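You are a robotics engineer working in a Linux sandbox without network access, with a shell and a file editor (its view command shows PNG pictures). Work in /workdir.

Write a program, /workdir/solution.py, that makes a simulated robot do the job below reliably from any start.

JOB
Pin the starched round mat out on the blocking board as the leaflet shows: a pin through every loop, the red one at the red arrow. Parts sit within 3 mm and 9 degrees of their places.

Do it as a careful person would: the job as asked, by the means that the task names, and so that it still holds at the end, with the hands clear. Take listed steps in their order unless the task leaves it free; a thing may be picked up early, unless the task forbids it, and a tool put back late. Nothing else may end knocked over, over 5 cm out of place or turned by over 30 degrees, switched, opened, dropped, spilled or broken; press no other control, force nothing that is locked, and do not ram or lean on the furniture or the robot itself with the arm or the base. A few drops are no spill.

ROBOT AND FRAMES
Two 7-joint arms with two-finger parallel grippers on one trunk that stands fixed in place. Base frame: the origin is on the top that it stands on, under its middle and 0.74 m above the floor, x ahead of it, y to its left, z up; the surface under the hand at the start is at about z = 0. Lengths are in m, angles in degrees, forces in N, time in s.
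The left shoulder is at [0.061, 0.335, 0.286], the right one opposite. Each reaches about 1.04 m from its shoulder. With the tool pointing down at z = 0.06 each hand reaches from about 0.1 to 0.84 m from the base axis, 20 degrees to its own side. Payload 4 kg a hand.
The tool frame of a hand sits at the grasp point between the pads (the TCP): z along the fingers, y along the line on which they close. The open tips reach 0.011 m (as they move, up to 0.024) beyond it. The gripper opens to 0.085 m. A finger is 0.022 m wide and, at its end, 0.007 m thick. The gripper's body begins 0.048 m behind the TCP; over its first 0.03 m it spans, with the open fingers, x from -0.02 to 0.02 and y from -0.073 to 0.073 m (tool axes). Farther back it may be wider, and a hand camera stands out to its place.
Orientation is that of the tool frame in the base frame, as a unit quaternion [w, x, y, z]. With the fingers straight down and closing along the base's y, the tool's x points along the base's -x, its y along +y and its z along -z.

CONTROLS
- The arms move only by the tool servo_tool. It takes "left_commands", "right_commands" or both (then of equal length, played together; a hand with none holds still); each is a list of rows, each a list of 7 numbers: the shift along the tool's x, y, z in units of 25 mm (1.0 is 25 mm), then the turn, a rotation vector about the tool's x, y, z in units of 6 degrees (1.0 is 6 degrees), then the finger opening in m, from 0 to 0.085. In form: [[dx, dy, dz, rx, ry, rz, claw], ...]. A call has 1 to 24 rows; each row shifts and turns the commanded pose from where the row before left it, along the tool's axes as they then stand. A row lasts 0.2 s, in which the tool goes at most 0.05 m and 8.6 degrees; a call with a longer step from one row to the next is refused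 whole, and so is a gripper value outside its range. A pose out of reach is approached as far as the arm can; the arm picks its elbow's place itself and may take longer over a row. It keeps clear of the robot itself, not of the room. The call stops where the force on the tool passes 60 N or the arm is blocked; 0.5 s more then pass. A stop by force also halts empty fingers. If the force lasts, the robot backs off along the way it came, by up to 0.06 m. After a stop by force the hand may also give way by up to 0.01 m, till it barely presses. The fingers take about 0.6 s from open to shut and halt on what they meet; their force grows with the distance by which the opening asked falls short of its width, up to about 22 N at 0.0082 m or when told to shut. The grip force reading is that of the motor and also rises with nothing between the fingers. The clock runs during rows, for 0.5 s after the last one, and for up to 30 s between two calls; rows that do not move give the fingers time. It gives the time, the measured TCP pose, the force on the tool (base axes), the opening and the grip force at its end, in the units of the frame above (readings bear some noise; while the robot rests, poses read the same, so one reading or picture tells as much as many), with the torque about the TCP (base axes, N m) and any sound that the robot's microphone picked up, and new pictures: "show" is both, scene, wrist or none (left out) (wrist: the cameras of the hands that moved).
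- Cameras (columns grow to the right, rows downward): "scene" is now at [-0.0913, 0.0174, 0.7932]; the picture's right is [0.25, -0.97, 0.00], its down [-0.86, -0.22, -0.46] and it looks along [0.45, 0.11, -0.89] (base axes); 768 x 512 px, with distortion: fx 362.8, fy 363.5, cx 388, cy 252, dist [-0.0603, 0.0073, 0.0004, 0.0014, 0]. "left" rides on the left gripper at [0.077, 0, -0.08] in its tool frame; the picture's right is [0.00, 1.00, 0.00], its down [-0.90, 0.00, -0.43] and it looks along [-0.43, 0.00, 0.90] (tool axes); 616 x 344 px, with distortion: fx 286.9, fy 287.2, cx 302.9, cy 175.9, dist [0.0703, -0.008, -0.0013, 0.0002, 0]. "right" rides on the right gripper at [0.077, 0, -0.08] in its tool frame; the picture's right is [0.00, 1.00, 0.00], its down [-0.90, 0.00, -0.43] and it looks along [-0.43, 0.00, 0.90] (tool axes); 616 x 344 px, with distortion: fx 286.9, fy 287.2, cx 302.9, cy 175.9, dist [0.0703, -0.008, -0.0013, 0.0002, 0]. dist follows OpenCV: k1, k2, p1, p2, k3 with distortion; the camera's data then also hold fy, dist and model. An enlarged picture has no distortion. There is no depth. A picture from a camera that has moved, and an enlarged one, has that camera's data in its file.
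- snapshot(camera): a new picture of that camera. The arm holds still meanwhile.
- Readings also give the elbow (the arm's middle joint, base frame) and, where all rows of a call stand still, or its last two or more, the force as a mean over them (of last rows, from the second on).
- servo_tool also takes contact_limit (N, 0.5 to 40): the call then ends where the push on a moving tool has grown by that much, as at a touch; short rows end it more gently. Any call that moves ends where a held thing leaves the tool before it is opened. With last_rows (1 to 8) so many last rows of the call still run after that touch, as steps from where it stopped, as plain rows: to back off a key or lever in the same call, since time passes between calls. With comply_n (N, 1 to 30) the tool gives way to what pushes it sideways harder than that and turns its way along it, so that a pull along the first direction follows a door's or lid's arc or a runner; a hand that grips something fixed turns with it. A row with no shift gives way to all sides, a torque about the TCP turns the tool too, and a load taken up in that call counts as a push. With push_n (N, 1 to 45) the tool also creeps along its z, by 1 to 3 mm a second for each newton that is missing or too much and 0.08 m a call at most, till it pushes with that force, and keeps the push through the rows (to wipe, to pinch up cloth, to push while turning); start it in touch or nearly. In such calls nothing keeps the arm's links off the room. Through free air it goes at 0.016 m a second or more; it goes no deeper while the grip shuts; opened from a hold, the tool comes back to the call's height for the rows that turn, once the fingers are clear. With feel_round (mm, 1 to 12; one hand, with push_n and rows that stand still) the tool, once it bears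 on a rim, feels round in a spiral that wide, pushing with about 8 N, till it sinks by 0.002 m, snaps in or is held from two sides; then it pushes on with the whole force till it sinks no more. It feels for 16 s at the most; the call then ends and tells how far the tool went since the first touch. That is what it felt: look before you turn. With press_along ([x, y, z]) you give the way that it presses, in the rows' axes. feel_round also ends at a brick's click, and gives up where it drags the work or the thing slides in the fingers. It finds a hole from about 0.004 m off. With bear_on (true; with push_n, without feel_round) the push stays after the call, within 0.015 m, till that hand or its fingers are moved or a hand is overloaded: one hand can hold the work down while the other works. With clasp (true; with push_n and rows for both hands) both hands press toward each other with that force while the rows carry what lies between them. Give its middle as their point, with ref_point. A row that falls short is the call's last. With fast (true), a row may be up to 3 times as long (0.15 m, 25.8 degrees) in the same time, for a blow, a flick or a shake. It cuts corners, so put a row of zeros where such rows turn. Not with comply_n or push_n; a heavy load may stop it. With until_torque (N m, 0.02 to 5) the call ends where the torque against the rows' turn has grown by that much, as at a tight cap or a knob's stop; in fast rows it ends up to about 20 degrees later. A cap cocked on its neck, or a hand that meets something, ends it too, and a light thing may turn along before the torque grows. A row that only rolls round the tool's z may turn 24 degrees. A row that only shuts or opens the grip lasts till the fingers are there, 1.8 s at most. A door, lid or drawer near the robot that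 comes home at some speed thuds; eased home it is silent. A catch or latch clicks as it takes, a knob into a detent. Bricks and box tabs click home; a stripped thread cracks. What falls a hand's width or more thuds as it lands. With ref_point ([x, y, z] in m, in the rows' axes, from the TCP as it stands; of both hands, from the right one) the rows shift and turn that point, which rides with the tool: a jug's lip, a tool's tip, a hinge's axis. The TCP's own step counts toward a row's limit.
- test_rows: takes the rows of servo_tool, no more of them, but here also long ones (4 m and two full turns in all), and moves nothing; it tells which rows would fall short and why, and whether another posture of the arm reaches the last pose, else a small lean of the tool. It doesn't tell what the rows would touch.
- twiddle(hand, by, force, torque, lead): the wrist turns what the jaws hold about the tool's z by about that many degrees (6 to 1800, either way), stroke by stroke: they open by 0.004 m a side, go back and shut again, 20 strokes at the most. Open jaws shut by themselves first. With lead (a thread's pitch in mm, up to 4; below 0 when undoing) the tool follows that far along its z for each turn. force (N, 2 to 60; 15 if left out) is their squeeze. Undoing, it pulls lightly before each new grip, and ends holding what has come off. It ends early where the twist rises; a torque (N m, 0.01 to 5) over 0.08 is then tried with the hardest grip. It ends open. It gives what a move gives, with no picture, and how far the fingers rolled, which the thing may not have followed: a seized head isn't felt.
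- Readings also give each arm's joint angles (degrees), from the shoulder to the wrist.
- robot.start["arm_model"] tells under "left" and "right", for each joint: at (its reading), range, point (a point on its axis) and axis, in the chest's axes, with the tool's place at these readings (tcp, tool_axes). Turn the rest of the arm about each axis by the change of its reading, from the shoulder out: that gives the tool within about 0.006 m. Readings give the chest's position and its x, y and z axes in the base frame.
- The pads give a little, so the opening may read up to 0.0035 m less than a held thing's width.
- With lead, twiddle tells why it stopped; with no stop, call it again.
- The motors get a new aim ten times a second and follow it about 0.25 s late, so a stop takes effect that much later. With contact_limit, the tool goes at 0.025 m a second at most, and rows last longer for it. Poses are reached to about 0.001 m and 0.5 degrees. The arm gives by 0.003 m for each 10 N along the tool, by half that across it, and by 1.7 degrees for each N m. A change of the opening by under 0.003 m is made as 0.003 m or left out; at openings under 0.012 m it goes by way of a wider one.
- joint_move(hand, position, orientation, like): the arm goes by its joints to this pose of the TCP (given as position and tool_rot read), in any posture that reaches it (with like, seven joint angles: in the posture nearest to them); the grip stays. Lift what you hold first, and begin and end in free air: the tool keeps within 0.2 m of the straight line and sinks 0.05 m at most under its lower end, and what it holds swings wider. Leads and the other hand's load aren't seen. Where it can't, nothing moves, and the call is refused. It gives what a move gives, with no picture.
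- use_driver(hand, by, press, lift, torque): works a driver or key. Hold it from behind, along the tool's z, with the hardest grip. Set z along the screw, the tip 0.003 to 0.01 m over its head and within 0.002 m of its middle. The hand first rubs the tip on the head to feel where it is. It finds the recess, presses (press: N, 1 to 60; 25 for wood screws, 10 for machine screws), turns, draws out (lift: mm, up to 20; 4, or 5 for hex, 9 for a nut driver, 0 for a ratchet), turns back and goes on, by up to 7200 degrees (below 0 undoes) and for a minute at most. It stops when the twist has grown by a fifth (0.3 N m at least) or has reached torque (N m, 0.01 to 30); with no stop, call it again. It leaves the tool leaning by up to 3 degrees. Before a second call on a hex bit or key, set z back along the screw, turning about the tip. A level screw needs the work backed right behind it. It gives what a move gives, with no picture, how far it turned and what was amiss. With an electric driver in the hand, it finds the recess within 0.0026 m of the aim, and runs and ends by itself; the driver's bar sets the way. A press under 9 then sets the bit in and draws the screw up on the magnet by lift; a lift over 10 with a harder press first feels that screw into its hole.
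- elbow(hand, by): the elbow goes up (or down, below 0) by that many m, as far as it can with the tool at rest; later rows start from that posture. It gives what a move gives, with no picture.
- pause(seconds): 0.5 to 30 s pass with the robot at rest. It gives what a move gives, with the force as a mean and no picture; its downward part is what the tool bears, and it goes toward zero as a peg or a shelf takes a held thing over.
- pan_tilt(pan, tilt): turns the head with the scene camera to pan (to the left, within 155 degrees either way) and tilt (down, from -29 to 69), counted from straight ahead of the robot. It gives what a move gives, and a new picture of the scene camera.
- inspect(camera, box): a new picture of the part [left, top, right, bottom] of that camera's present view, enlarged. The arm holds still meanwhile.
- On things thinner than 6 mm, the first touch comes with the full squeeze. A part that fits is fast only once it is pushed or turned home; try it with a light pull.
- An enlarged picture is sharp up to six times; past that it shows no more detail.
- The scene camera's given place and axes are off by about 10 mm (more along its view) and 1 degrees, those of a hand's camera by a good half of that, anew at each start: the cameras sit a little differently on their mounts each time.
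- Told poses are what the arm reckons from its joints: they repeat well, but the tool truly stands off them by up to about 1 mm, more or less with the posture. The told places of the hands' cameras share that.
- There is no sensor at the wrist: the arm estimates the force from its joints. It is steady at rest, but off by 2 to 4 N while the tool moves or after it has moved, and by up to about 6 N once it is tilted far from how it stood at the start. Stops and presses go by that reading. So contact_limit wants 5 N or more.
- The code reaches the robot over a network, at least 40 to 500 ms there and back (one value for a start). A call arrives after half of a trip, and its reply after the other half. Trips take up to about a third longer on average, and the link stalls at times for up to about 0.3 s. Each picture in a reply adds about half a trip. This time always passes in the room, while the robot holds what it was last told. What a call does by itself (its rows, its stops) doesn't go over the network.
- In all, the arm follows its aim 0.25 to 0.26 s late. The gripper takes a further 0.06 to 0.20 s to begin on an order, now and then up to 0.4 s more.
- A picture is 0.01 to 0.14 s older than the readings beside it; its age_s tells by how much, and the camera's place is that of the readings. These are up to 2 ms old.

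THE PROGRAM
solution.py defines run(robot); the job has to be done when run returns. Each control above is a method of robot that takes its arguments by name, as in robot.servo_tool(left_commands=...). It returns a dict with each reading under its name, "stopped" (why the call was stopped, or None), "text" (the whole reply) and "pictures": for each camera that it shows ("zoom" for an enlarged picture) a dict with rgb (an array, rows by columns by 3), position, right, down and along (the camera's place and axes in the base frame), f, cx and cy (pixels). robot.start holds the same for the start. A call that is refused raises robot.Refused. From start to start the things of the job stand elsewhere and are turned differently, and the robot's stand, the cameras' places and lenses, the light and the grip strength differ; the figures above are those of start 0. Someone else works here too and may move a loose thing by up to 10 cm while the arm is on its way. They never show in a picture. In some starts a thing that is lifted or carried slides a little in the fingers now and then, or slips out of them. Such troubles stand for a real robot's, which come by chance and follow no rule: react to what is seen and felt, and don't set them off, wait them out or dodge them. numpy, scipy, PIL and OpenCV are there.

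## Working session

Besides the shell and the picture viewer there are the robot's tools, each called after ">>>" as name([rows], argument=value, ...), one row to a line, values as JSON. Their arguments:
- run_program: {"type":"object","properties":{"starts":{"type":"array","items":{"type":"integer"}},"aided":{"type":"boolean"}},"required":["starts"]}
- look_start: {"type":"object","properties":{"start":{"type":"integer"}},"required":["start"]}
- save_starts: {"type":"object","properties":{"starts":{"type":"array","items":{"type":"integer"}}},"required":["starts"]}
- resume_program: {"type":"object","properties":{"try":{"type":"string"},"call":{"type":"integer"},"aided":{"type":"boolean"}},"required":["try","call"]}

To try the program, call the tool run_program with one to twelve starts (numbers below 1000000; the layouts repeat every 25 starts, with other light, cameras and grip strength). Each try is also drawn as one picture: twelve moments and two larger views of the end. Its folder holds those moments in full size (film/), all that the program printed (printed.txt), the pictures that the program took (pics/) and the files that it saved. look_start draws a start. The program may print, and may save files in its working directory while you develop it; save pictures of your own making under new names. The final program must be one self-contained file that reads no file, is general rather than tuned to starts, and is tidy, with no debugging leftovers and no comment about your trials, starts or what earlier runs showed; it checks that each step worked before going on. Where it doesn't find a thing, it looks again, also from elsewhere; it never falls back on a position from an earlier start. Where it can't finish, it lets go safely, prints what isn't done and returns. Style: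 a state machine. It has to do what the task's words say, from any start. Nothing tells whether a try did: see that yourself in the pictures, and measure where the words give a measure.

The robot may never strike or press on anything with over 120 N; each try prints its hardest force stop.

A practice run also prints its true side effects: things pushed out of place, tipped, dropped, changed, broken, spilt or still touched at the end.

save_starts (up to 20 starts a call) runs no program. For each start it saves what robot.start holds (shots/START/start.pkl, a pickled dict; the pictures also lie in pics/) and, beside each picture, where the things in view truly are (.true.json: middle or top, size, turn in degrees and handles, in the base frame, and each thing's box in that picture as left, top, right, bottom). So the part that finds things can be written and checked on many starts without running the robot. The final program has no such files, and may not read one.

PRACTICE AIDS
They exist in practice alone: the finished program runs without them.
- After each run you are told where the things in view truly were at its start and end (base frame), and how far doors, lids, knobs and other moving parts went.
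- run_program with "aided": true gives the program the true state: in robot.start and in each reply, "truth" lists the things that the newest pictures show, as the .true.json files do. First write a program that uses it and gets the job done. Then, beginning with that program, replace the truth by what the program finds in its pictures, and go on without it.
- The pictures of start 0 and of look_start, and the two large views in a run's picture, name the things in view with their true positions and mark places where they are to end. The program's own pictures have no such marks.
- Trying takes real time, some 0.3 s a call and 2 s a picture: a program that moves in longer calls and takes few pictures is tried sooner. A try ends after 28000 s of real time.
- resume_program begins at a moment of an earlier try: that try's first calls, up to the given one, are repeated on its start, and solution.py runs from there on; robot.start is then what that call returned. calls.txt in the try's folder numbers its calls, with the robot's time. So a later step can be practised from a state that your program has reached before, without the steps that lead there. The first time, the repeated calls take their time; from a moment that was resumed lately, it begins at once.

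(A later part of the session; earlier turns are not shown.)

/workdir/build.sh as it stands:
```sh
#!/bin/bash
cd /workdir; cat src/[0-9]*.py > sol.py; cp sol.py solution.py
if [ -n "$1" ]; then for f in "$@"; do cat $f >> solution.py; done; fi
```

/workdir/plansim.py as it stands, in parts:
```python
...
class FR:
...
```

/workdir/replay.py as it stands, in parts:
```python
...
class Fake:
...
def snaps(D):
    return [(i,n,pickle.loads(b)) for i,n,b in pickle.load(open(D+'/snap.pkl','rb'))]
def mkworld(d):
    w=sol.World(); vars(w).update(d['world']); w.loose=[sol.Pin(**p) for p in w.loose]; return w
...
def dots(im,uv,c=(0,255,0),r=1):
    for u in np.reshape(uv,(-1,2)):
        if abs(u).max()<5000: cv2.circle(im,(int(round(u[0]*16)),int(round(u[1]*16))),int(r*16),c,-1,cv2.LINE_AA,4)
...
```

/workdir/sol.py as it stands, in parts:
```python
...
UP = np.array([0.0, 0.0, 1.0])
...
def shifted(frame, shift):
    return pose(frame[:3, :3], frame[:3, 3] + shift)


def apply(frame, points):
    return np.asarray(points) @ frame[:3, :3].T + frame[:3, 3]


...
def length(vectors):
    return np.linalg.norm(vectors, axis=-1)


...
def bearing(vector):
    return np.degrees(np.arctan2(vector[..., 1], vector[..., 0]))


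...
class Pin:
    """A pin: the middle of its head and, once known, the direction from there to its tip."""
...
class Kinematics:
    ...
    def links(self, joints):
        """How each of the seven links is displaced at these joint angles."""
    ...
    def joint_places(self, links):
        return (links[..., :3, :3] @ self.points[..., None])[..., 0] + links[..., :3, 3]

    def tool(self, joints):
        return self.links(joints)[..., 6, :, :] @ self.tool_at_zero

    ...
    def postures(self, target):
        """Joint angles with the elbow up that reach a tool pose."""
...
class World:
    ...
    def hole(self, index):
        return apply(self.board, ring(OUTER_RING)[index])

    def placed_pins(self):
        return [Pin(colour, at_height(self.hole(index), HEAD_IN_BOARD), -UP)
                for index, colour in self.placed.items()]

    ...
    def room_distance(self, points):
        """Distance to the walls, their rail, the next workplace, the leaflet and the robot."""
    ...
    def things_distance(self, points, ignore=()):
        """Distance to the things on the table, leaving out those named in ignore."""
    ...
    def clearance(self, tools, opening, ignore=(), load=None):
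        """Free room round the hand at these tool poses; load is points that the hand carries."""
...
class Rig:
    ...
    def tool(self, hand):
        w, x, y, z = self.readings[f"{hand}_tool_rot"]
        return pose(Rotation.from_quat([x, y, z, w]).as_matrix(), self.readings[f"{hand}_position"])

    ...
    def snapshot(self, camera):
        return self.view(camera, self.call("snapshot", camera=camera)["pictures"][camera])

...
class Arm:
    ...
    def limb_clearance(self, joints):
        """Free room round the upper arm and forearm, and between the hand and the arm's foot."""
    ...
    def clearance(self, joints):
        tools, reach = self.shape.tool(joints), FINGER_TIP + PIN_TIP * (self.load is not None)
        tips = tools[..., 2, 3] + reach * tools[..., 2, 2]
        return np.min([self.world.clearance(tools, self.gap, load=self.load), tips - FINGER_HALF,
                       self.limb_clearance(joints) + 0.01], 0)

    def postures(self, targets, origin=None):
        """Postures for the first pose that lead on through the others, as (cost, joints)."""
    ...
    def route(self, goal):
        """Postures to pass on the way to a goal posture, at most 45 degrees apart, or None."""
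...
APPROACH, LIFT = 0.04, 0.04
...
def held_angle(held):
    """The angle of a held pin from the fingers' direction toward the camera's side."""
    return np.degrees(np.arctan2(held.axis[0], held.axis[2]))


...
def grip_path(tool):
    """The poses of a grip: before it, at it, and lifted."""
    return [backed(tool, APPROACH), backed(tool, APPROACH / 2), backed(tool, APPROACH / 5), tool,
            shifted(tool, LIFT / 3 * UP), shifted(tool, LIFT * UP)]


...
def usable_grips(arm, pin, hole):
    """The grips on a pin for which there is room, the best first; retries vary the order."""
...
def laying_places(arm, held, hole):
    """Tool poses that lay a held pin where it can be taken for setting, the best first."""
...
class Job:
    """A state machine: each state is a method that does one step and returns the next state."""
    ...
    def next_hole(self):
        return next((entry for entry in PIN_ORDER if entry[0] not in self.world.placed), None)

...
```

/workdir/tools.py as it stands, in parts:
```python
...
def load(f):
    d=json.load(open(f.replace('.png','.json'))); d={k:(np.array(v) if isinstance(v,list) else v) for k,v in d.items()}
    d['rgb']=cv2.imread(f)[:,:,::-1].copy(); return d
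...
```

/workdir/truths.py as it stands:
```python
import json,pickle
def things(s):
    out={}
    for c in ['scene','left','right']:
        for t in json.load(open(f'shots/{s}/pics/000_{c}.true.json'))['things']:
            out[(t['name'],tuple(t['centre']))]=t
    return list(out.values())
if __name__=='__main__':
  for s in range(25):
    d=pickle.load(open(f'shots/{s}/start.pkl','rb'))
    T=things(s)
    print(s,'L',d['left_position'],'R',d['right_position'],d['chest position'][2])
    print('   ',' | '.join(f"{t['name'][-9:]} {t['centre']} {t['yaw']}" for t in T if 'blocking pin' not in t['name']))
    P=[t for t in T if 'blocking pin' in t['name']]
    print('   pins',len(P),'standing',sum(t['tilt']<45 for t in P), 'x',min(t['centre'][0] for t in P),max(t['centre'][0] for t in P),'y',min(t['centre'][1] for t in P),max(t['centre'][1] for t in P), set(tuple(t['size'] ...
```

>>> run_program(starts=[114,122], aided=true)

```text
start 114: the program ran to its end; ended at 945 s after 540 calls; force stops 0; side effects: none; picture: runs/020_start114/film.png
truly, at the start (base frame, m): blocking board middle [0.361, 0.107, 0.01], turned -75.0 degrees; starched round mat middle [0.303, -0.167, 0.048], turned -98.0 degrees; red blocking pin middle [0.307, 0.294, 0.007], turned 102.0 degrees; blue blocking pin middle [0.273, 0.447, 0.007], turned -107.0 degrees; blue blocking pin middle [0.351, 0.339, 0.024], turned 99.0 degrees; blue blocking pin middle [0.536, 0.444, 0.007], turned 57.0 degrees; blue blocking pin middle [0.39, 0.346, 0.024], turned 99.0 degrees; blue blocking pin middle [0.496, 0.367, 0.007], turned 62.0 degrees; blue blocking pin middle [0.436, 0.298, 0.007], turned -9.0 degrees; blue blocking pin middle [0.192, 0.304, 0.007],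 turned -166.0 degrees; blue blocking pin middle [0.272, 0.327, 0.024], turned 99.0 degrees; blue blocking pin middle [0.382, 0.464, 0.007], turned -81.0 degrees; pin block middle [0.348, 0.359, 0.01], turned -81.0 degrees; leaflet middle [0.639, 0.167, 0.133], turned -91.0 degrees
truly, at the end (base frame, m): blocking board middle [0.361, 0.106, 0.01], turned -75.0 degrees; starched round mat middle [0.361, 0.106, 0.022], turned -111.0 degrees; red blocking pin middle [0.461, 0.133, 0.026], turned 165.0 degrees; blue blocking pin middle [0.265, 0.144, 0.026], turned 34.0 degrees; blue blocking pin middle [0.367, 0.21, 0.026], turned 82.0 degrees; blue blocking pin middle [0.458, 0.069, 0.026], turned 125.0 degrees; blue blocking pin middle [0.305, 0.194, 0.026], turned 72.0 degrees; blue blocking pin middle [0.417, 0.019, 0.026], turned -55.0 degrees; blue blocking pin middle [0.261, 0.08, 0.026], turned -66.0 degrees; blue blocking pin middle [0.427, 0.187, 0.026], turned 45.0 degrees; blue blocking pin middle [0.355, 0.002, 0.026], turned 151.0 degrees; blue blocking pin middle [0.295, 0.026, 0.026], turned -125.0 degrees; wooden peg middle [0.345, -0.47, 0.058], turned 90.0 degrees; wooden peg middle [0.395, -0.47, 0.058], turned 90.0 degrees; wooden peg middle [0.345, -0.52, 0.058], turned 90.0 degrees; pin block middle [0.347, 0.359, 0.01], turned -82.0 degrees
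lay_pin: stopped in row 18 (left hand): the held thing left the tool; the commanded pose is now the measured one
lay_pin: stopped in row 24 (left hand): the held thing left the tool; the commanded pose is now the measured one
lay_pin: stopped in row 2 (left hand): the held thing left the tool; the commanded pose is now the measured one
Done: the mat is pinned out.
real 866 cpu 53

start 122: the program ran to its end; ended at 1593 s after 694 calls; force stops 0; side effects: none; picture: runs/020_start122/film.png
truly, at the start (base frame, m): blocking board middle [0.369, 0.115, 0.01], turned -81.0 degrees; starched round mat middle [0.306, -0.108, 0.048], turned -80.0 degrees; red blocking pin middle [0.335, 0.354, 0.024], turned 90.0 degrees; blue blocking pin middle [0.396, 0.474, 0.007], turned 100.0 degrees; blue blocking pin middle [0.375, 0.354, 0.024], turned 90.0 degrees; blue blocking pin middle [0.521, 0.442, 0.007], turned -112.0 degrees; blue blocking pin middle [0.415, 0.356, 0.024], turned 90.0 degrees; blue blocking pin middle [0.458, 0.451, 0.007], turned 111.0 degrees; blue blocking pin middle [0.526, 0.378, 0.007], turned -33.0 degrees; blue blocking pin middle [0.2, 0.315, 0.007], turned 174.0 degrees; blue blocking pin middle [0.283, 0.302, 0.007], turned -94.0 degrees; blue blocking pin middle [0.31, 0.459, 0.007], turned 14.0 degrees; pin block middle [0.375, 0.375, 0.01], turned -90.0 degrees; leaflet middle [0.646, 0.133, 0.133], turned -90.0 degrees
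truly, at the end (base frame, m): blocking board middle [0.369, 0.115, 0.01], turned -81.0 degrees; starched round mat middle [0.369, 0.114, 0.022], turned -82.0 degrees; red blocking pin middle [0.472, 0.13, 0.026], turned 66.0 degrees; blue blocking pin middle [0.276, 0.163, 0.026], turned -135.0 degrees; blue blocking pin middle [0.266, 0.099, 0.026], turned 55.0 degrees; blue blocking pin middle [0.442, 0.188, 0.026], turned 162.0 degrees; blue blocking pin middle [0.386, 0.217, 0.026], turned 92.0 degrees; blue blocking pin middle [0.416, 0.022, 0.026], turned -25.0 degrees; blue blocking pin middle [0.352, 0.011, 0.026], turned -30.0 degrees; blue blocking pin middle [0.079, -0.137, 0.007], turned -70.0 degrees; blue blocking pin middle [0.295, 0.042, 0.026], turned -155.0 degrees; blue blocking pin middle [0.322, 0.207, 0.026], turned -140.0 degrees; wooden peg middle [0.345, -0.47, 0.058], turned 90.0 degrees; wooden peg middle [0.395, -0.47, 0.058], turned 90.0 degrees; wooden peg middle [0.345, -0.52, 0.058], turned 90.0 degrees; pin block middle [0.378, 0.375, 0.01], turned -89.0 degrees
grip_pin: the pin has moved
grip_pin: there is no room to grip the pin
grip_pin: there is no room to grip the pin
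grip_pin: there is no room to grip the pin
grip_pin: there is no room to grip the pin
grip_pin: there is no room to grip the pin
grip_pin: there is no room to grip the pin
grip_pin: there is no room to grip the pin
grip_pin: there is no room to grip the pin
grip_pin: there is no room to grip the pin
grip_pin: there is no room to grip the pin
grip_pin: there is no room to grip the pin
grip_pin: there is no room to grip the pin
grip_pin: there is no room to grip the pin
grip_pin: there is no room to grip the pin
grip_pin: there is no room to grip the pin
grip_pin: there is no room to grip the pin
grip_pin: there is no room to grip the pin
grip_pin: there is no room to grip the pin
Not done: hole 9 from the arrow has no blue pin; the last check was not made
real 1539 cpu 313
```

```bash
cd /workdir && export OMP_NUM_THREADS=1 OPENBLAS_NUM_THREADS=1 && grep -v "^   \(loop\|find_h\|fit_held\|standing\)" runs/020_start122/trace.txt | sed -n 50,110p; python - <<'EOF'
from replay import *
from sol import *
np.set_printoptions(precision=3,suppress=True)
D='runs/020_start122'; S=snaps(D)
for i,n,d in S:
    if n in('grip_pin','lay_pin') : print(i,n,d['pin'] and (d['pin']['head'],d['pin']['axis'],d['pin']['tries']))
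w=mkworld(S[-1][2]); print(w.walls,w.trunk,w.neighbour,w.stand); print(w.other_arm[:22])
EOF
```

```text
[217] t=430.7 inspect_pin
[226] t=450.4 grip_pin
[236] t=469.9 set_pin
[247] t=496.6 insert
[251] t=505.0 check_pin
[252] t=505.0 inspect_pin
[256] t=512.3 grip_pin
[263] t=523.7 set_pin
[277] t=545.1 insert
[281] t=553.5 check_pin
[282] t=553.5 inspect_pin
[289] t=569.9 grip_pin
[298] t=584.9 lay_pin
[311] t=606.3 grip_pin
[324] t=632.6 set_pin
[335] t=663.2 insert
[339] t=667.9 insert
[343] t=672.6 insert
[347] t=676.6 insert
[351] t=685.0 check_pin
[352] t=685.0 inspect_pin
[360] t=703.8 grip_pin
[370] t=722.0 lay_pin
[378] t=736.8 grip_pin
[389] t=755.6 lay_pin
[395] t=764.4 grip_pin
[407] t=788.0 set_pin
[416] t=802.6 insert
[420] t=811.0 check_pin
[421] t=811.0 inspect_pin
[428] t=825.3 grip_pin
[437] t=840.9 lay_pin
[443] t=850.0 grip_pin
[454] t=867.4 set_pin
[466] t=887.0 insert
[470] t=895.4 check_pin
[471] t=895.4 inspect_pin
[476] t=905.0 grip_pin
[489] t=932.3 lay_pin
[501] t=959.1 grip_pin
[511] t=976.8 set_pin
[521] t=993.9 insert
[525] t=1002.5 check_pin
[526] t=1002.5 inspect_pin
[531] t=1012.4 grip_pin
   SETBACK there is no room to grip the pin
[531] t=1012.4 recover
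[531] t=1012.4 inspect_pin
[538] t=1049.5 grip_pin
   SETBACK there is no room to grip the pin
[538] t=1049.5 recover
[538] t=1049.5 inspect_pin
[547] t=1077.1 grip_pin
   SETBACK there is no room to grip the pin
[547] t=1077.1 recover
[547] t=1077.1 inspect_pin
[556] t=1103.2 grip_pin
   SETBACK there is no room to grip the pin
[556] t=1103.2 recover
[556] t=1103.2 inspect_pin
[566] t=1148.1 grip_pin
71 grip_pin (array([0.336, 0.353, 0.033]), array([-0.019, -0.011, -1.   ]), 1)
102 grip_pin (array([0.275, 0.303, 0.007]), array([ 0.996, -0.089,  0.   ]), 1)
113 lay_pin (array([0.273, 0.304, 0.007]), array([ 0.997, -0.079, -0.003]), 1)
120 grip_pin (array([0.343, 0.293, 0.007]), array([ 0.195,  0.981, -0.   ]), 1)
131 grip_pin (array([0.377, 0.353, 0.032]), array([-0.005, -0.011, -1.   ]), 1)
163 grip_pin (array([0.417, 0.356, 0.032]), array([-0.002,  0.009, -1.   ]), 1)
191 grip_pin (array([0.201, 0.324, 0.007]), array([-0.112, -0.994,  0.   ]), 1)
206 lay_pin (array([0.2  , 0.323, 0.007]), array([-0.108, -0.994, -0.   ]), 1)
215 grip_pin (array([ 0.073, -0.141,  0.007]), array([ 0.94,  0.34, -0.  ]), 1)
226 grip_pin (array([0.521, 0.371, 0.007]), array([ 0.554,  0.832, -0.   ]), 1)
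256 grip_pin (array([0.312, 0.45 , 0.007]), array([-0.216,  0.976, -0.   ]), 1)
289 grip_pin (array([0.466, 0.454, 0.007]), array([-0.938, -0.347,  0.   ]), 1)
298 lay_pin (array([0.467, 0.454, 0.007]), array([-0.938, -0.345, -0.001]), 1)
311 grip_pin (array([0.598, 0.419, 0.007]), array([ 1.   , -0.015, -0.   ]), 1)
360 grip_pin (array([0.513, 0.445, 0.007]), array([ 0.926, -0.378, -0.   ]), 1)
370 lay_pin (array([0.512, 0.446, 0.007]), array([ 0.928, -0.373, -0.002]), 1)
378 grip_pin (array([0.372, 0.297, 0.007]), array([ 0.198,  0.98 , -0.   ]), 1)
389 lay_pin (array([0.373, 0.298, 0.007]), array([0.187, 0.982, 0.004]), 1)
395 grip_pin (array([0.342, 0.292, 0.007]), array([-0.165,  0.986,  0.004]), 1)
428 grip_pin (array([0.4  , 0.281, 0.007]), array([ 0.525,  0.851, -0.   ]), 1)
437 lay_pin (array([0.399, 0.281, 0.007]), array([ 0.522,  0.853, -0.001]), 1)
443 grip_pin (array([0.374, 0.297, 0.007]), array([ 0.193,  0.981, -0.   ]), 1)
476 grip_pin (array([0.404, 0.475, 0.007]), array([-0.988, -0.157,  0.   ]), 1)
489 lay_pin (array([0.405, 0.476, 0.007]), array([-0.989, -0.15 ,  0.001]), 1)
501 grip_pin (array([0.534, 0.441, 0.007]), array([ 0.185,  0.983, -0.   ]), 1)
531 grip_pin (array([ 0.073, -0.141,  0.007]), array([0.94, 0.34, 0.  ]), 2)
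538 grip_pin (array([ 0.073, -0.141,  0.008]), array([ 0.94 ,  0.341, -0.009]), 3)
547 grip_pin (array([ 0.073, -0.141,  0.008]), array([ 0.94,  0.34, -0.01]), 4)
556 grip_pin (array([ 0.073, -0.14 ,  0.01 ]), array([0.943, 0.324, 0.073]), 5)
566 grip_pin (array([ 0.073, -0.141,  0.008]), array([ 0.939,  0.344, -0.023]), 6)
575 grip_pin (array([ 0.073, -0.14 ,  0.01 ]), array([0.941, 0.328, 0.089]), 7)
583 grip_pin (array([ 0.073, -0.141,  0.009]), array([0.942, 0.33 , 0.065]), 8)
592 grip_pin (array([ 0.073, -0.141,  0.008]), array([ 0.938,  0.345, -0.029]), 9)
602 grip_pin (array([ 0.073, -0.141,  0.008]), array([ 0.939,  0.343, -0.023]), 10)
612 grip_pin (array([ 0.073, -0.141,  0.008]), array([ 0.94 ,  0.341, -0.011]), 11)
621 grip_pin (array([ 0.073, -0.141,  0.008]), array([ 0.939,  0.342, -0.017]), 12)
631 grip_pin (array([ 0.073, -0.141,  0.008]), array([ 0.938,  0.345, -0.025]), 13)
641 grip_pin (array([ 0.073, -0.141,  0.008]), array([ 0.94 ,  0.34 , -0.016]), 14)
653 grip_pin (array([ 0.073, -0.141,  0.008]), array([ 0.938,  0.346, -0.022]), 15)
665 grip_pin (array([ 0.073, -0.141,  0.008]), array([ 0.938,  0.345, -0.024]), 16)
676 lay_pin (array([ 0.074, -0.141,  0.008]), array([ 0.941,  0.338, -0.022]), 16)
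682 grip_pin (array([ 0.071, -0.14 ,  0.007]), array([0.943, 0.333, 0.001]), 1)
686 grip_pin (array([ 0.071, -0.14 ,  0.007]), array([ 0.943,  0.332, -0.   ]), 2)
692 grip_pin (array([ 0.071, -0.139,  0.01 ]), array([0.941, 0.325, 0.099]), 3)
[(array([ 1.   , -0.017, -0.   ]), np.float64(0.7470000000000022)), (array([0.017, 1.   , 0.   ]), np.float64(0.547000000000002))] (array([0., 0., 0.]), array([-0.087,  0.014,  0.796])) -0.3509109880990254 [ 0.306 -0.108  0.048]
[[ 0.06  -0.33   0.02   0.05 ]
 [ 0.06  -0.33   0.058  0.05 ]
 [ 0.06  -0.33   0.096  0.05 ]
 [ 0.06  -0.33   0.134  0.05 ]
 [ 0.06  -0.33   0.172  0.05 ]
 [ 0.06  -0.33   0.21   0.05 ]
 [ 0.06  -0.33   0.248  0.05 ]
 [ 0.06  -0.33   0.286  0.05 ]
 [ 0.046 -0.335  0.344  0.06 ]
 [ 0.033 -0.335  0.403  0.06 ]
 [ 0.019 -0.335  0.461  0.06 ]
 [ 0.006 -0.335  0.52   0.06 ]
 [-0.008 -0.335  0.579  0.06 ]
 [-0.022 -0.335  0.637  0.06 ]
 [-0.035 -0.335  0.696  0.06 ]
 [ 0.01  -0.336  0.691  0.06 ]
 [ 0.054 -0.336  0.687  0.06 ]
 [ 0.099 -0.336  0.683  0.06 ]
 [ 0.144 -0.337  0.679  0.06 ]
 [ 0.188 -0.337  0.675  0.06 ]
 [ 0.233 -0.337  0.67   0.06 ]
 [ 0.278 -0.338  0.666  0.06 ]]
```

View /workdir/runs/020_start122/film.png

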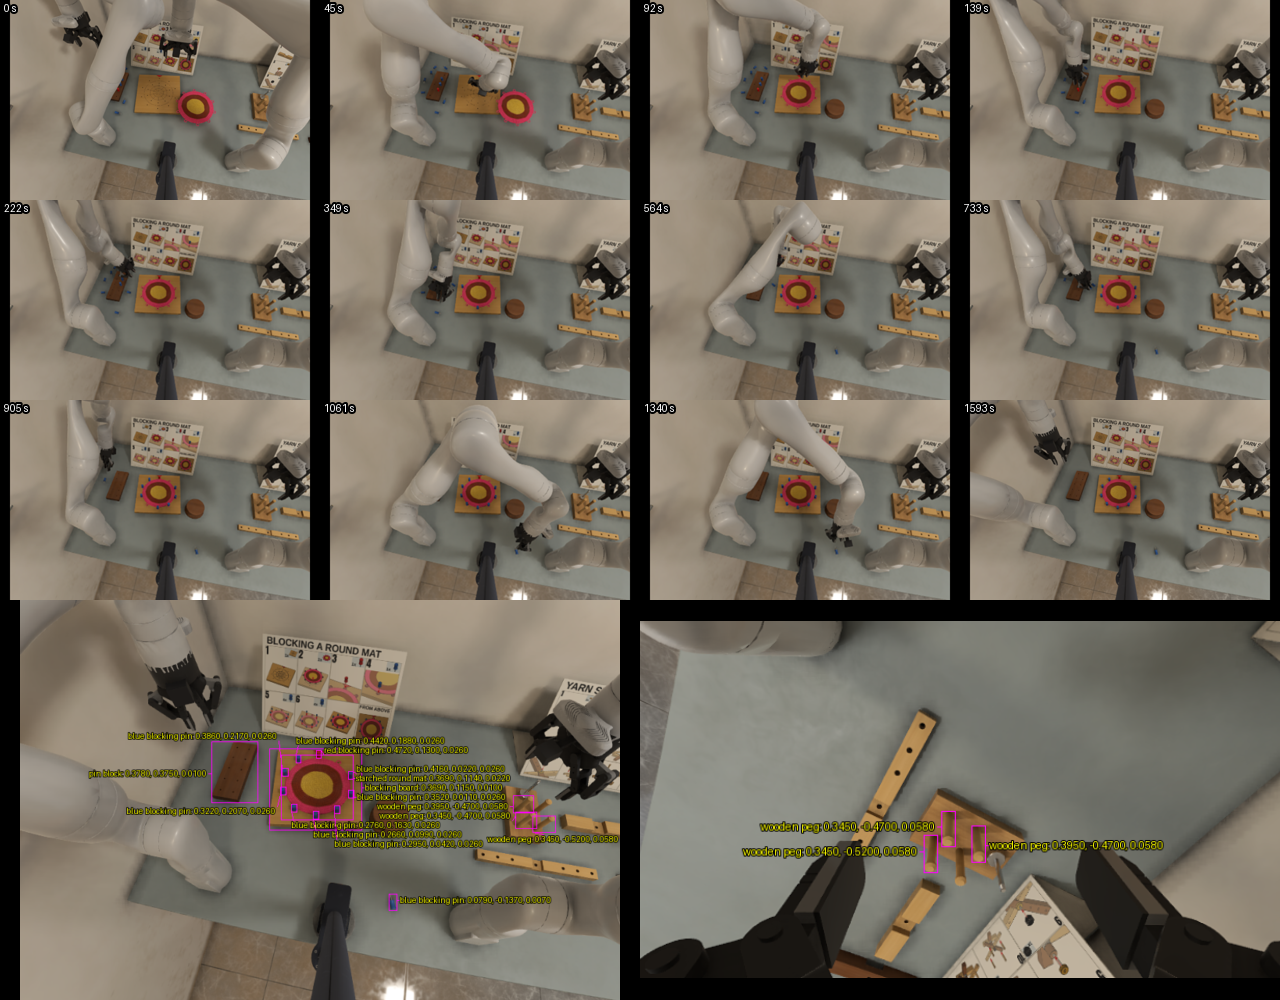

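```bash
cd /workdir && cat plansim.py moved.py
```

```text
import sys,pickle,time,numpy as np
from sol import *
from truths import things
class FR:
    class Refused(Exception): pass
    def __init__(s,st): s.start=st; s.t=0; s.carry=0; s.hi=0; s.nj=0
    def rep(s,h,q,T):
        x,y,z,w=Rotation.from_matrix(T[:3,:3]).as_quat()
        return {h+'_position':T[:3,3],h+'_tool_rot':[w,x,y,z],h+'_joint angles':q,'stopped':None}
    def joint_move(s,hand,position,orientation,like):
        w,x,y,z=orientation; T=pose(Rotation.from_quat([x,y,z,w]).as_matrix(),position)
        s.t+=1+abs(np.array(like)-s.rig.joints(hand)).max()/22
        if s.job.arm.load is not None: s.nj+=1
        return s.rep(hand,like,T)
    def servo_tool(s,left_commands,contact_limit=None):
        T=s.rig.tool('left'); q=s.rig.joints('left')
        for r in left_commands:
            assert length(np.array(r[:3]))<2 and length(np.array(r[3:6]))<8.6/6
            T=T@nudge(np.r_[np.array(r[:3])*.025,np.radians(r[3:6])*6]); q=s.rig.shapes['left'].refine([q],T,3)[0][0]
            if s.job.arm.load is not None: s.carry+=length(np.array(r[:3]))*.025; s.hi=max(s.hi,T[2,3])
        s.t+=.8+.2*len(left_commands)
        return dict(s.rep('left',q,T),left_finger_gap=max(r[6],s.width))
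def setup(st):
    d=pickle.load(open(f'shots/{st}/start.pkl','rb')); r=FR(d); r.width=0; j=Job(r); r.rig=j.rig; r.job=j; w=j.world
    T=things(st); g=lambda n:[t for t in T if n in t['name']][0]
    w.board=level_pose(g('board')['centre'],g('board')['yaw']+90,.02)
    v=j.rig.view('scene',j.rig.lenses['scene'])
    b,_=find_board([v]); b=min((b@pose(turn('z',90*k),0) for k in range(4)),key=lambda s:pose_gap(s,w.board)[1])
    v.frame=w.board@inverse(b)@v.frame
    j.map_room(v)
    spots=apply(w.board,grid(-BOARD_TOP*UP,0.4,0.02)).reshape(-1,3)
    w.bare_table=spots[(spots@w.walls[0][0]>w.walls[0][1]-0.7)&(length(spots-[.061,.335,0])>.1)&(length(spots-[.061,-.335,0])>.1)]
    try: w.block=level_pose(g('pin block')['centre'],g('pin block')['yaw']+90,.02)
    except IndexError: pass
    w.stand=np.array(g('mat')['centre']); w.mat=mat_goal(w.board,0)
    for t in T:
        if 'blocking pin' in t['name']:
            ax=-UP if t['tilt']<45 else heading(t['yaw']+90.)
            w.loose.append(Pin(t['name'].split()[0],np.array(t['centre'])-0.0085*ax,ax))
    w.other_arm=j.rig.spheres('left'); j.park(j.idle); w.other_arm=j.rig.spheres('right'); j.park(j.arm)
    return j,r
def sim(st):
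    c0=time.process_time(); j,r=setup(st); w=j.world; arm=j.arm; out=[]
    arm.grip(SIDE_OPENING)
    for index,colour in PIN_ORDER:
      pins=sorted([p for p in w.loose if p.colour==colour],key=lambda p:(p.tries,length(p.head-w.board[:3,3])))
      if not pins: continue
      pin=pins[0]; s=''; c=r.carry; r.hi=0
      try:
        j.view_from(pin.head,0.19); pin.tries+=1
        for k in range(3):
            grip=j.first_reached(arm,usable_grips(arm,pin,w.hole(index)),lambda g:grip_path(g.tool),'nogrip')
            arm.glide(grip.tool); held=pin.moved(inverse(grip.tool)); r.width=grip.width; arm.grip(0); w.loose.remove(pin)
            arm.load=np.array([[*held.head,0.012],[*held.tip,0.003]]); arm.glide(shifted(arm.aim,LIFT*UP))
            if ready_to_set(held): s+='S' if pin.axis[2]<-.9 else 'D'; break
            s+='e' if grip.width>.02 else 'v'
            tool=j.first_reached(arm,laying_places(arm,held,w.hole(index)),lambda t:[shifted(t,LIFT*UP),t],'nolay')
            arm.glide(tool); l=held.moved(tool); pin=Pin(colour,at_height(l.head,HEAD_RADIUS),heading(bearing(l.axis)),1); w.loose.append(pin); r.width=0; j.let_go(SIDE_OPENING)
            if len(sys.argv)>1: s+=str(pin.head[:2].round(2))
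        hole=w.hole(index)
        az=j.first_reached(arm,setting_azimuths(arm,held,hole),lambda a:setting_path(held,a,hole),'noset')
        for p in setting_path(held,az,hole)[1:3]: arm.glide(p)
        w.placed[index]=colour; r.width=0; j.let_go(SIDE_OPENING)
      except Setback as e:
        s+='!'+str(e)+str(pin.head.round(3)); pin.tries+=1; arm.load=None; r.width=0; arm.grip(SIDE_OPENING)
      out.append(f'{s}{100*(r.carry-c):.0f}/{100*r.hi:.0f}')
    return f"{st} t{r.t:.0f} cpu{time.process_time()-c0:.0f} carry{r.carry:.1f} nj{r.nj} "+' '.join(out)
if __name__=='__main__':
    from multiprocessing import Pool
    for l in Pool(2).imap(sim,[int(a) for a in sys.argv[1:]] or range(25)): print(l,flush=True)
"""How often is a pin that was displaced by up to 10 cm out of reach?"""
from plansim import *
import cv2
def reachable(arm,pin):
    w=arm.world; G=sorted(pin_grips(pin),key=lambda g:g.cost)
    for g in G:
        if w.clearance(g.tool,g.opening,[pin])>0 and path_cost(arm,grip_path(g.tool),g.opening,[pin]): return True
    return False
def job(st):
    j,r=setup(st); w=j.world; arm=j.arm; arm.grip(SIDE_OPENING); pins=[p for p in w.loose if p.axis[2]>-.5]; w.loose=[]
    for i,c in PIN_ORDER[:-1]: w.placed[i]=c
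    rng=np.random.default_rng(st); out=[]; (A,far),(S,side)=w.walls
    while len(out)<int(sys.argv[1]):
        p=pins[rng.integers(len(pins))].head+rng.uniform(.04,.1)*heading(rng.uniform(0,360)); p[2]=HEAD_RADIUS
        pin=Pin('blue',p,heading(rng.uniform(0,360)),1); w.loose=[]
        P=np.array([pin.head-.008*pin.axis,pin.head+.008*pin.axis,pin.tip]); R=np.array([.0069,.0069,.001])
        if (np.minimum(w.things_distance(P),w.room_distance(P)+.005)<R).any() or length((p-arm.shape.shoulder)[:2])<.06: continue
        w.loose=[pin]; ok=reachable(arm,pin); w.loose=[]
        l=apply(inverse(w.leaflet),p)
        out.append((st,ok,side-p@S,far-p@A,l[0],l[1]-.21,length((p-arm.shape.shoulder)[:2]),w.things_distance(p[None])[0],bearing(pin.axis)-bearing(A),*p[:2],bearing(pin.axis)))
    return out
if __name__=='__main__':
    from multiprocessing import Pool
    R=np.array(sum(Pool(2).map(job,range(25)),[])); np.save('/tmp/moved.npy',R); B=R[R[:,1]==0]
    print(len(R),'unreachable',len(B),'wall',(B[:,2]<.05).sum(),'gap',(B[:,4]>0).sum(),'foot',(B[:,6]<.13).sum(),'thing',(B[:,7]<.02).sum())
    im=np.full((900,700,3),255,'u1')
    for r in R:
        c=(0,170,0) if r[1] else (0,0,255); a=np.array([r[2],r[3]])*1100+20; t=np.radians(r[8])
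        cv2.circle(im,tuple(a.astype(int)),2 if r[1] else 4,c,-1)
        if not r[1]: cv2.line(im,tuple(a.astype(int)),tuple((a-25*np.array([np.sin(t),np.cos(t)])).astype(int)),c); cv2.putText(im,str(int(r[0])),tuple(a.astype(int)+4),0,.35,(0,0,0))
    cv2.polylines(im,[np.array([(20,900),(20,20),(700,20)])],False,(0,0,0)); cv2.imwrite('/tmp/a.png',im)
```

```bash
cd /workdir && export OMP_NUM_THREADS=1 OPENBLAS_NUM_THREADS=1 && cat > restore.py <<'EOF'
from replay import *
from sol import *
import plansim
np.set_printoptions(precision=3,suppress=True,linewidth=160)
def restore(D,call,name=None):
    f=Fake(D); S=snaps(D); i,n,d=[s for s in S if s[0]==call and name in (None,s[1])][0]
    r=plansim.FR(f.start); r.width=0; j=Job(r); r.rig=j.rig; r.job=j
    for _,kw,rep in f.log[:call+1]:
        if not isinstance(rep,str): j.rig.readings.update(rep)
    vars(j.world).update(vars(mkworld(d))); j.arm.aim=j.arm.tool; j.arm.opening=j.arm.gap
    if d['pin']: j.pin=min(j.world.loose+[Pin(**d['pin'])],key=lambda p:length(p.head-d['pin']['head']))
    if d['held']: h=j.held=Pin(**d['held']); j.arm.load=np.array([[*h.head,0.012],[*h.tip,0.003]]); r.width=j.arm.gap
    return j,f
EOF
python - <<'EOF'
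from restore import *
D='runs/020_start122'
j,f=restore(D,206,'lay_pin')
for i,(n,kw,r) in enumerate(f.log):
    if isinstance(r,str): print(i,n,r[:200])
print('held',j.held,held_angle(j.held),j.arm.joints,j.arm.gap)
w=j.world; arm=j.arm
print(len(w.bare_table))
P=laying_places(arm,j.held,w.hole(j.next_hole()[0])); print(len(P))
for T in P[:12]: 
    ps=arm.postures([shifted(T,LIFT*UP),T]); print(apply(T,j.held.head),bearing(T[:3,0]).round(),[(round(c,1),arm.route(q) is not None) for c,q in ps[:3]])
im=np.full((900,900,3),255,'u1'); uv=lambda p:np.array([500-p[...,1]*800,750-p[...,0]*800]).T
room=np.minimum(w.things_distance(w.bare_table+.007*UP),w.room_distance(w.bare_table+.007*UP)-.02)
dots(im,uv(w.bare_table),(0,0,255),3); dots(im,uv(w.bare_table[room>=.028]),(0,160,0),5); dots(im,uv(np.array([p.head for p in w.loose+w.placed_pins()])),(255,0,0),6); dots(im,uv(np.array([[0,0,0],arm.shape.shoulder])),(0,0,0),20); cv2.imwrite('pics/m1.png',im)
j,f=restore(D,531,'grip_pin'); arm=j.arm; w=j.world
G=usable_grips(arm,j.pin,w.hole(9)); print(len(G),arm.joints,arm.clearance(arm.joints))
for g in G[:8]:
    ps=arm.postures(grip_path(g.tool)); print(round(g.cost,2),g.tool[:3,2],[(round(c,1),q.round(),arm.clearance(q).round(3),arm.route(q) is not None) for c,q in ps[:2]])
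EOF
```

```text
held Pin(colour='blue', head=array([-0.007,  0.   ,  0.019]), axis=array([-0.573,  0.   , -0.819]), tries=1) -145.00878523931502 [ 44.6  56.4 -30.9 134.7  45.6  66.1 152.5] 0.014
200
28
[0.203 0.    0.008] 40.0 [(np.float64(2.4), True)]
[0.063 0.132 0.008] -20.0 [(np.float64(1.7), False), (np.float64(2.9), False)]
[0.118 0.17  0.008] -0.0 [(np.float64(1.9), False), (np.float64(2.7), False), (np.float64(3.1), False)]
[ 0.072 -0.14   0.008] -160.0 [(np.float64(0.5), True), (np.float64(0.8), True), (np.float64(1.0), True)]
[ 0.076 -0.169  0.008] 180.0 [(np.float64(0.5), True), (np.float64(0.7), True), (np.float64(1.0), True)]
[0.123 0.14  0.008] -0.0 [(np.float64(2.3), False), (np.float64(2.7), False), (np.float64(3.1), False)]
[ 0.046 -0.173  0.008] 180.0 [(np.float64(0.6), True), (np.float64(0.7), True), (np.float64(1.0), True)]
[0.059 0.162 0.008] -20.0 [(np.float64(1.8), False), (np.float64(1.9), False), (np.float64(3.1), False)]
[0.059 0.162 0.008] 180.0 [(np.float64(0.8), True), (np.float64(1.2), True), (np.float64(1.4), True)]
[0.089 0.166 0.008] -0.0 [(np.float64(2.0), False), (np.float64(2.5), False), (np.float64(2.9), False)]
[ 0.106 -0.165  0.008] -0.0 [(np.float64(1.9), False)]
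[ 0.076 -0.169  0.008] -0.0 [(np.float64(1.8), False)]
9 [ 72.9  34.3   0.  104.3 -22.1  42.6 103.6] 0.06424496288897959
0.2 [ 0.665  0.241 -0.707] [(np.float64(1.7), array([ 138.,   74.,   60.,   72.,  -18.,   79., -109.]), np.float64(0.026), False), (np.float64(2.4), array([138.,  74.,  60.,  72., 162., -79.,  71.]), np.float64(0.026), False)]
0.1 [ 0.77   0.279 -0.574] [(np.float64(1.8), array([ 138.,   81.,   60.,   62.,  -14.,   87., -114.]), np.float64(0.022), False), (np.float64(2.7), array([138.,  81.,  60.,  62., 166., -87.,  66.]), np.float64(0.022), False)]
0.0 [ 0.72   0.261 -0.643] [(np.float64(1.8), array([ 138.,   78.,   60.,   67.,  -16.,   83., -112.]), np.float64(0.024), False), (np.float64(2.5), array([138.,  78.,  60.,  67., 164., -83.,  68.]), np.float64(0.024), False)]
0.66 [ 0.77   0.279 -0.574] [(np.float64(1.8), array([ 138.,   81.,   60.,   63.,  -14.,   87., -114.]), np.float64(0.022), False), (np.float64(2.7), array([138.,  81.,  60.,  63., 166., -87.,  66.]), np.float64(0.022), False)]
0.84 [ 0.77   0.279 -0.574] [(np.float64(1.8), array([ 138.,   81.,   60.,   62.,  -14.,   88., -114.]), np.float64(0.022), False), (np.float64(2.7), array([138.,  81.,  60.,  62., 166., -88.,  65.]), np.float64(0.022), False)]
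0.69 [ 0.629  0.228 -0.743] [(np.float64(1.8), array([ 138.,   73.,   60.,   74.,  -20.,   77., -108.]), np.float64(0.027), False), (np.float64(2.3), array([138.,  73.,  60.,  74., 160., -77.,  72.]), np.float64(0.027), False)]
1.36 [ 0.77   0.279 -0.574] [(np.float64(1.8), array([ 138.,   81.,   60.,   63.,  -14.,   87., -114.]), np.float64(0.022), False), (np.float64(2.7), array([138.,  81.,  60.,  63., 166., -87.,  66.]), np.float64(0.022), False)]
1.39 [ 0.77   0.279 -0.574] [(np.float64(1.8), array([ 138.,   82.,   60.,   61.,  -14.,   89., -115.]), np.float64(0.022), False), (np.float64(2.7), array([138.,  82.,  60.,  61., 166., -89.,  65.]), np.float64(0.022), False)]
```

View /workdir/pics/m1.png

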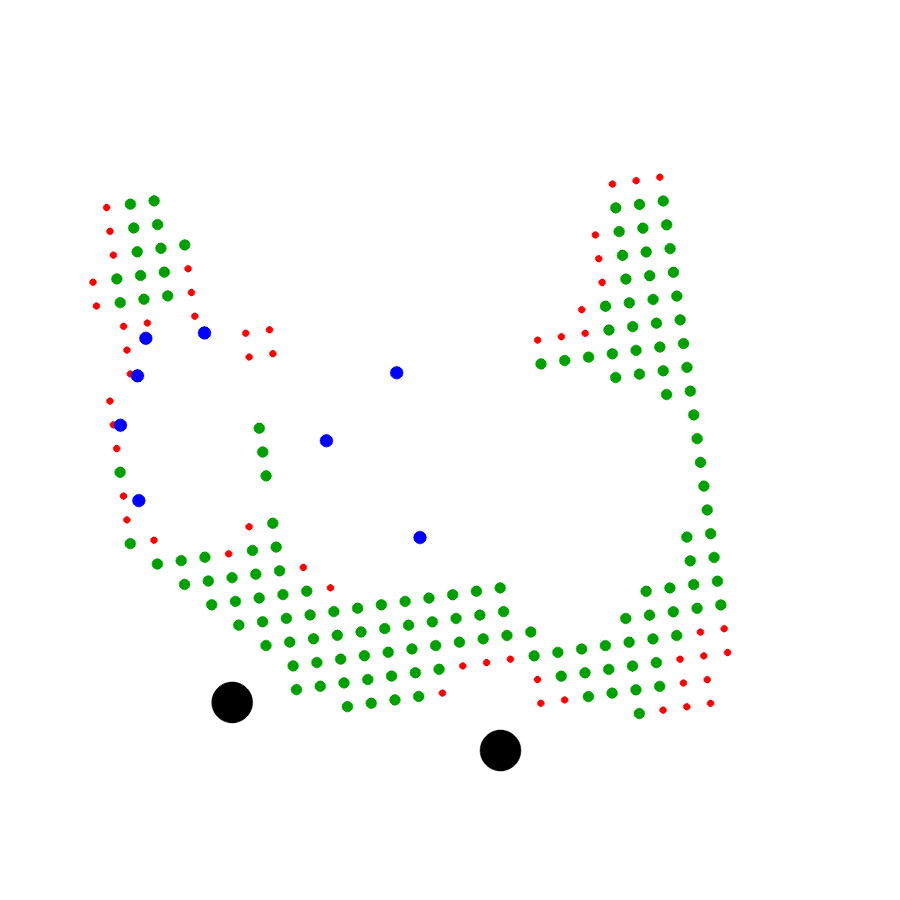

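```bash
cd /workdir && cat > solution.py <<'EOF'
def run(robot):
    print(robot.start["text"][:1500])
    robot.snapshot(camera="scene")
    robot.pan_tilt(pan=55, tilt=25)
EOF
```

```text
(no output)
```

>>> resume_program(try="019_start114", call=368, aided=true)

```text
start 114: the program ran to its end; ended at 700 s after 2 calls; force stops 0; side effects: bl pin9 is still touched; picture: runs/021_start114/film.png
truly, at the start (base frame, m): blocking board middle [0.361, 0.107, 0.01], turned -75.0 degrees; starched round mat middle [0.303, -0.167, 0.048], turned -98.0 degrees; red blocking pin middle [0.307, 0.294, 0.007], turned 102.0 degrees; blue blocking pin middle [0.273, 0.447, 0.007], turned -107.0 degrees; blue blocking pin middle [0.351, 0.339, 0.024], turned 99.0 degrees; blue blocking pin middle [0.536, 0.444, 0.007], turned 57.0 degrees; blue blocking pin middle [0.39, 0.346, 0.024], turned 99.0 degrees; blue blocking pin middle [0.496, 0.367, 0.007], turned 62.0 degrees; blue blocking pin middle [0.436, 0.298, 0.007], turned -9.0 degrees; blue blocking pin middle [0.192, 0.304, 0.007], turned -166.0 degrees; blue blocking pin middle [0.272, 0.327, 0.024], turned 99.0 degrees; blue blocking pin middle [0.382, 0.464, 0.007], turned -81.0 degrees; pin block middle [0.348, 0.359, 0.01], turned -81.0 degrees; leaflet middle [0.639, 0.167, 0.133], turned -91.0 degrees
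truly, at the end (base frame, m): blocking board middle [0.361, 0.106, 0.01], turned -75.0 degrees; red blocking pin middle [0.462, 0.133, 0.026], turned -5.0 degrees; blue blocking pin middle [0.273, 0.447, 0.007], turned -107.0 degrees; blue blocking pin middle [0.367, 0.21, 0.026], turned 81.0 degrees; blue blocking pin middle [0.536, 0.444, 0.007], turned 57.0 degrees; blue blocking pin middle [0.305, 0.194, 0.026], turned 71.0 degrees; blue blocking pin middle [0.427, 0.187, 0.026], turned 175.0 degrees; blue blocking pin middle [0.26, 0.08, 0.026], turned 163.0 degrees; blue blocking pin middle [0.355, 0.003, 0.026], turned 151.0 degrees; blue blocking pin middle [0.485, 0.342, 0.056], turned 28.0 degrees; pin block middle [0.347, 0.36, 0.01], turned -81.0 degrees; leaflet middle [0.639, 0.167, 0.133], turned -91.0 degrees; wooden peg middle [0.345, -0.47, 0.058], turned 90.0 degrees; wooden peg middle [0.395, -0.47, 0.058], turned 90.0 degrees; wooden peg middle [0.345, -0.52, 0.058], turned 90.0 degrees; wooden peg middle [0.395, -0.52, 0.058], turned 90.0 degrees
t: 697.8
left_position: [0.4817, 0.3405, 0.0749]
left_tool_rot: [-0.015, 0.971, 0.237, 0.009]
left_wrist_force: [1.7, 2.5, -0.4]
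left_torque: [-0.31, 0.22, -0.12]
left_finger_gap: 0.038
left_gripper_force: 30.7
left_joint angles: [-29.6, 42.4, -44.7, 109.1, -136.2, -46.8, 112.9]
left_elbow: [0.301, 0.475, 0.5988]
right_position: [0.2806, -0.3351, 0.3558]
right_tool_rot: [0.001, 0.501, 0.866, -0.002]
right_wrist_force: [-0.3, -0.6, 1.3]
right_torque: [0.34, -0.22, 0.01]
right_finger_gap: 0.0851
right_gripper_force: 0.1
right_joint angles: [0.7, -12.7, 1.5, 108.4, 0.6, 84.3, 120.7]
right_elbow: [-0.032, -0.336, 0.6959]
left joints allow a turn about the tool's z of: [80.0, -320.0]
the left upper arm leant on something, up to 62 N
chest position: [0.0002, -0.0, 0.2857]
chest axes: [[1.0, 0.0, 0.0], [0.0, 1.0, 0.0], [0.0, 0.0, 1.0]]
head pan, tilt: [12.3, 61.5]
hardest press of base, trunk or arm so far: 59 N
stops so far: 1
stopped in row 7 (left hand): the arm was blocked (upper arm on something outside); the commanded pose is now the measured one
```

```bash
cd /workdir && export OMP_NUM_THREADS=1 OPENBLAS_NUM_THREADS=1 && ./build.sh && cat > leant.py <<'EOF'
import pickle,glob,re,collections,sys
C=collections.Counter()
for D in sorted(glob.glob(sys.argv[1] if len(sys.argv)>1 else 'runs/*')):
    try: L=pickle.load(open(D+'/log.pkl','rb'))
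    except Exception: continue
    C['runs']+=1
    for i,(n,kw,r) in enumerate(L):
        if isinstance(r,str): C['REFUSED '+re.sub(r'-?[\d.]+','#',r)[:120]]+=1; continue
        for l in r.get('text','').split('\n'):
            k=re.sub(r'-?[\d.]+','#',l.split(': [')[0])[:110]; C[k]+=1
            if 'leant' in l: print(D,i,n,l)
for k,c in C.most_common(): print(c,k)
EOF
python leant.py | head -70
```

```text
18095 t: #
18095 left_position
18095 left_tool_rot
18095 left_wrist_force
18095 left_torque
18095 left_finger_gap: #
18095 left_gripper_force: #
18095 left_joint angles
18095 left_elbow
18095 right_position
18095 right_tool_rot
18095 right_wrist_force
18095 right_torque
18095 right_finger_gap: #
18095 right_gripper_force: #
18095 right_joint angles
18095 right_elbow
18095 chest position
18095 chest axes
18095 head pan, tilt
10523 left joints allow a turn about the tool's z of
3483 # times; it has an f, cx and cy of its own
2375 left_mean force
2375 right_mean force
390 taken
55 stopped in row # (left hand): the force on the tool changed by as much as was asked; the commanded pose now li
48 runs
26 REFUSED it found no way there; nothing moved
21 stopped in row # (left hand): the held thing left the tool; the commanded pose is now the measured one
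4 stopped (left hand): the held thing left the tool; the commanded pose is now the measured one
1 heard: thud
```

```bash
cd /workdir && ls runs/021_start114/pics | tail -4; python - <<'EOF'
import cv2,glob,numpy as np
f=sorted(glob.glob('/workdir/runs/021_start114/pics/*scene.png'))[-2:]
cv2.imwrite('/workdir/pics/m1.png',np.hstack([cv2.imread(x) for x in f]))
EOF
```

```text
419_scene.json
419_scene.png
420_scene.json
420_scene.png
```

View /workdir/pics/m1.png

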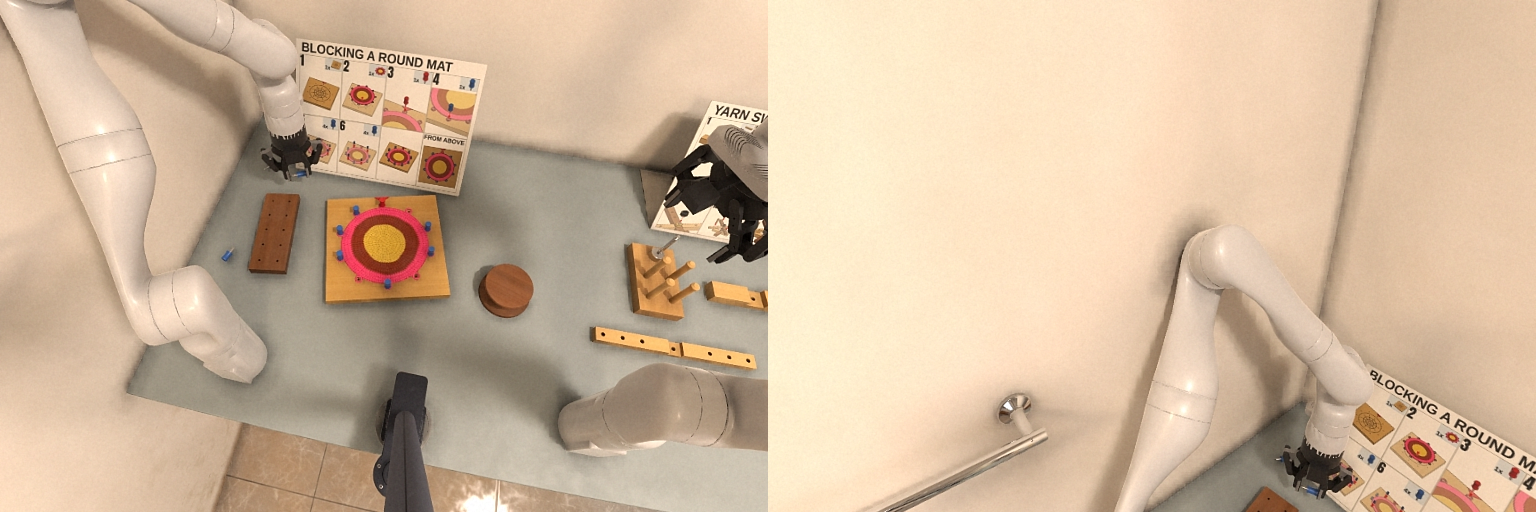

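```bash
cd /workdir && export OMP_NUM_THREADS=1 OPENBLAS_NUM_THREADS=1 && cat > elbows.py <<'EOF'
from restore import *
D='runs/020_start114'; S=snaps(D); j,f=restore(D,S[20][0]); q=np.array([-29.6, 42.4, -44.7, 109.1, -136.2, -46.8, 112.9])
sh=j.arm.shape; print(j.world.walls,'clear',j.arm.limb_clearance(q),'elbow',sh.joint_places(sh.links(q))[3],'axis',sh.links(q)[3,:3,:3]@sh.axes[3]); print(sh.points,sh.axes,sh.limits)
R=[];M=[]
for D in sorted(glob.glob('runs/0[12]*')):
    if not os.path.exists(D+'/snap.pkl') or not os.path.exists(D+'/log.pkl'): continue
    try: S=snaps(D); j,f=restore(D,S[-1][0])
    except Exception as e: print(D,e); continue
    sh=j.arm.shape; prev=None; acc={}
    for i,(n,kw,r) in enumerate(f.log):
        if isinstance(r,str) or 'left_joint angles' not in r: continue
        q=np.array(r['left_joint angles'])
        if i>30:
            L=sh.links(q); e=sh.joint_places(L)[3]; o,d=j.world.walls[1]
            R.append((j.arm.limb_clearance(q),d-e@o,(L[3,:3,:3]@sh.axes[3])@o,D[5:],i,n,q))
        if n=='servo_tool' and 'left_commands' in kw and not r['stopped'] and abs(q-prev).max()>3:
            M.append((D[5:],i,prev,q,np.array(kw['left_commands'])))
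        prev=q
R.sort(key=lambda r:r[0]); seen=set()
for r in R:
    if r[3] not in seen and len(seen)<14: seen.add(r[3]); print(np.round(r[:3],3),*r[3:])
pickle.dump((sh,M),open('/tmp/servo.pkl','wb')); print(len(M))
EOF
time python elbows.py
```

```text
[(array([ 1.   , -0.009, -0.   ]), np.float64(0.7470000000000022)), (array([0.009, 1.   , 0.   ]), np.float64(0.5430000000000016))] clear -0.01037634070543303 elbow [0.3   0.475 0.599] axis [ 0.101  0.875 -0.474]
[[0.06  0.33  0.157]
 [0.06  0.335 0.286]
 [0.06  0.342 0.496]
 [0.06  0.335 0.706]
 [0.06  0.329 0.915]
 [0.06  0.329 1.021]
 [0.06  0.329 1.188]] [[ 0.  0. -1.]
 [-0.  1. -0.]
 [-0. -0.  1.]
 [ 0.  1.  0.]
 [-0.  0.  1.]
 [ 0.  1.  0.]
 [-0. -0.  1.]] [[-175.  175.]
 [-126.  126.]
 [-175.  175.]
 [   2.  145.]
 [-175.  175.]
 [-117.  117.]
 [-175.  175.]]Traceback (most recent call last):
  File "/workdir/elbows.py", line 14, in <module>
    L=sh.links(q); e=sh.joint_places(L)[3]; o,d=j.world.walls[1]
                                                ~~~~~~~~~~~~~^^^
IndexError: list index out of range

real	0m0.727s
user	0m0.587s
sys	0m0.081s
```

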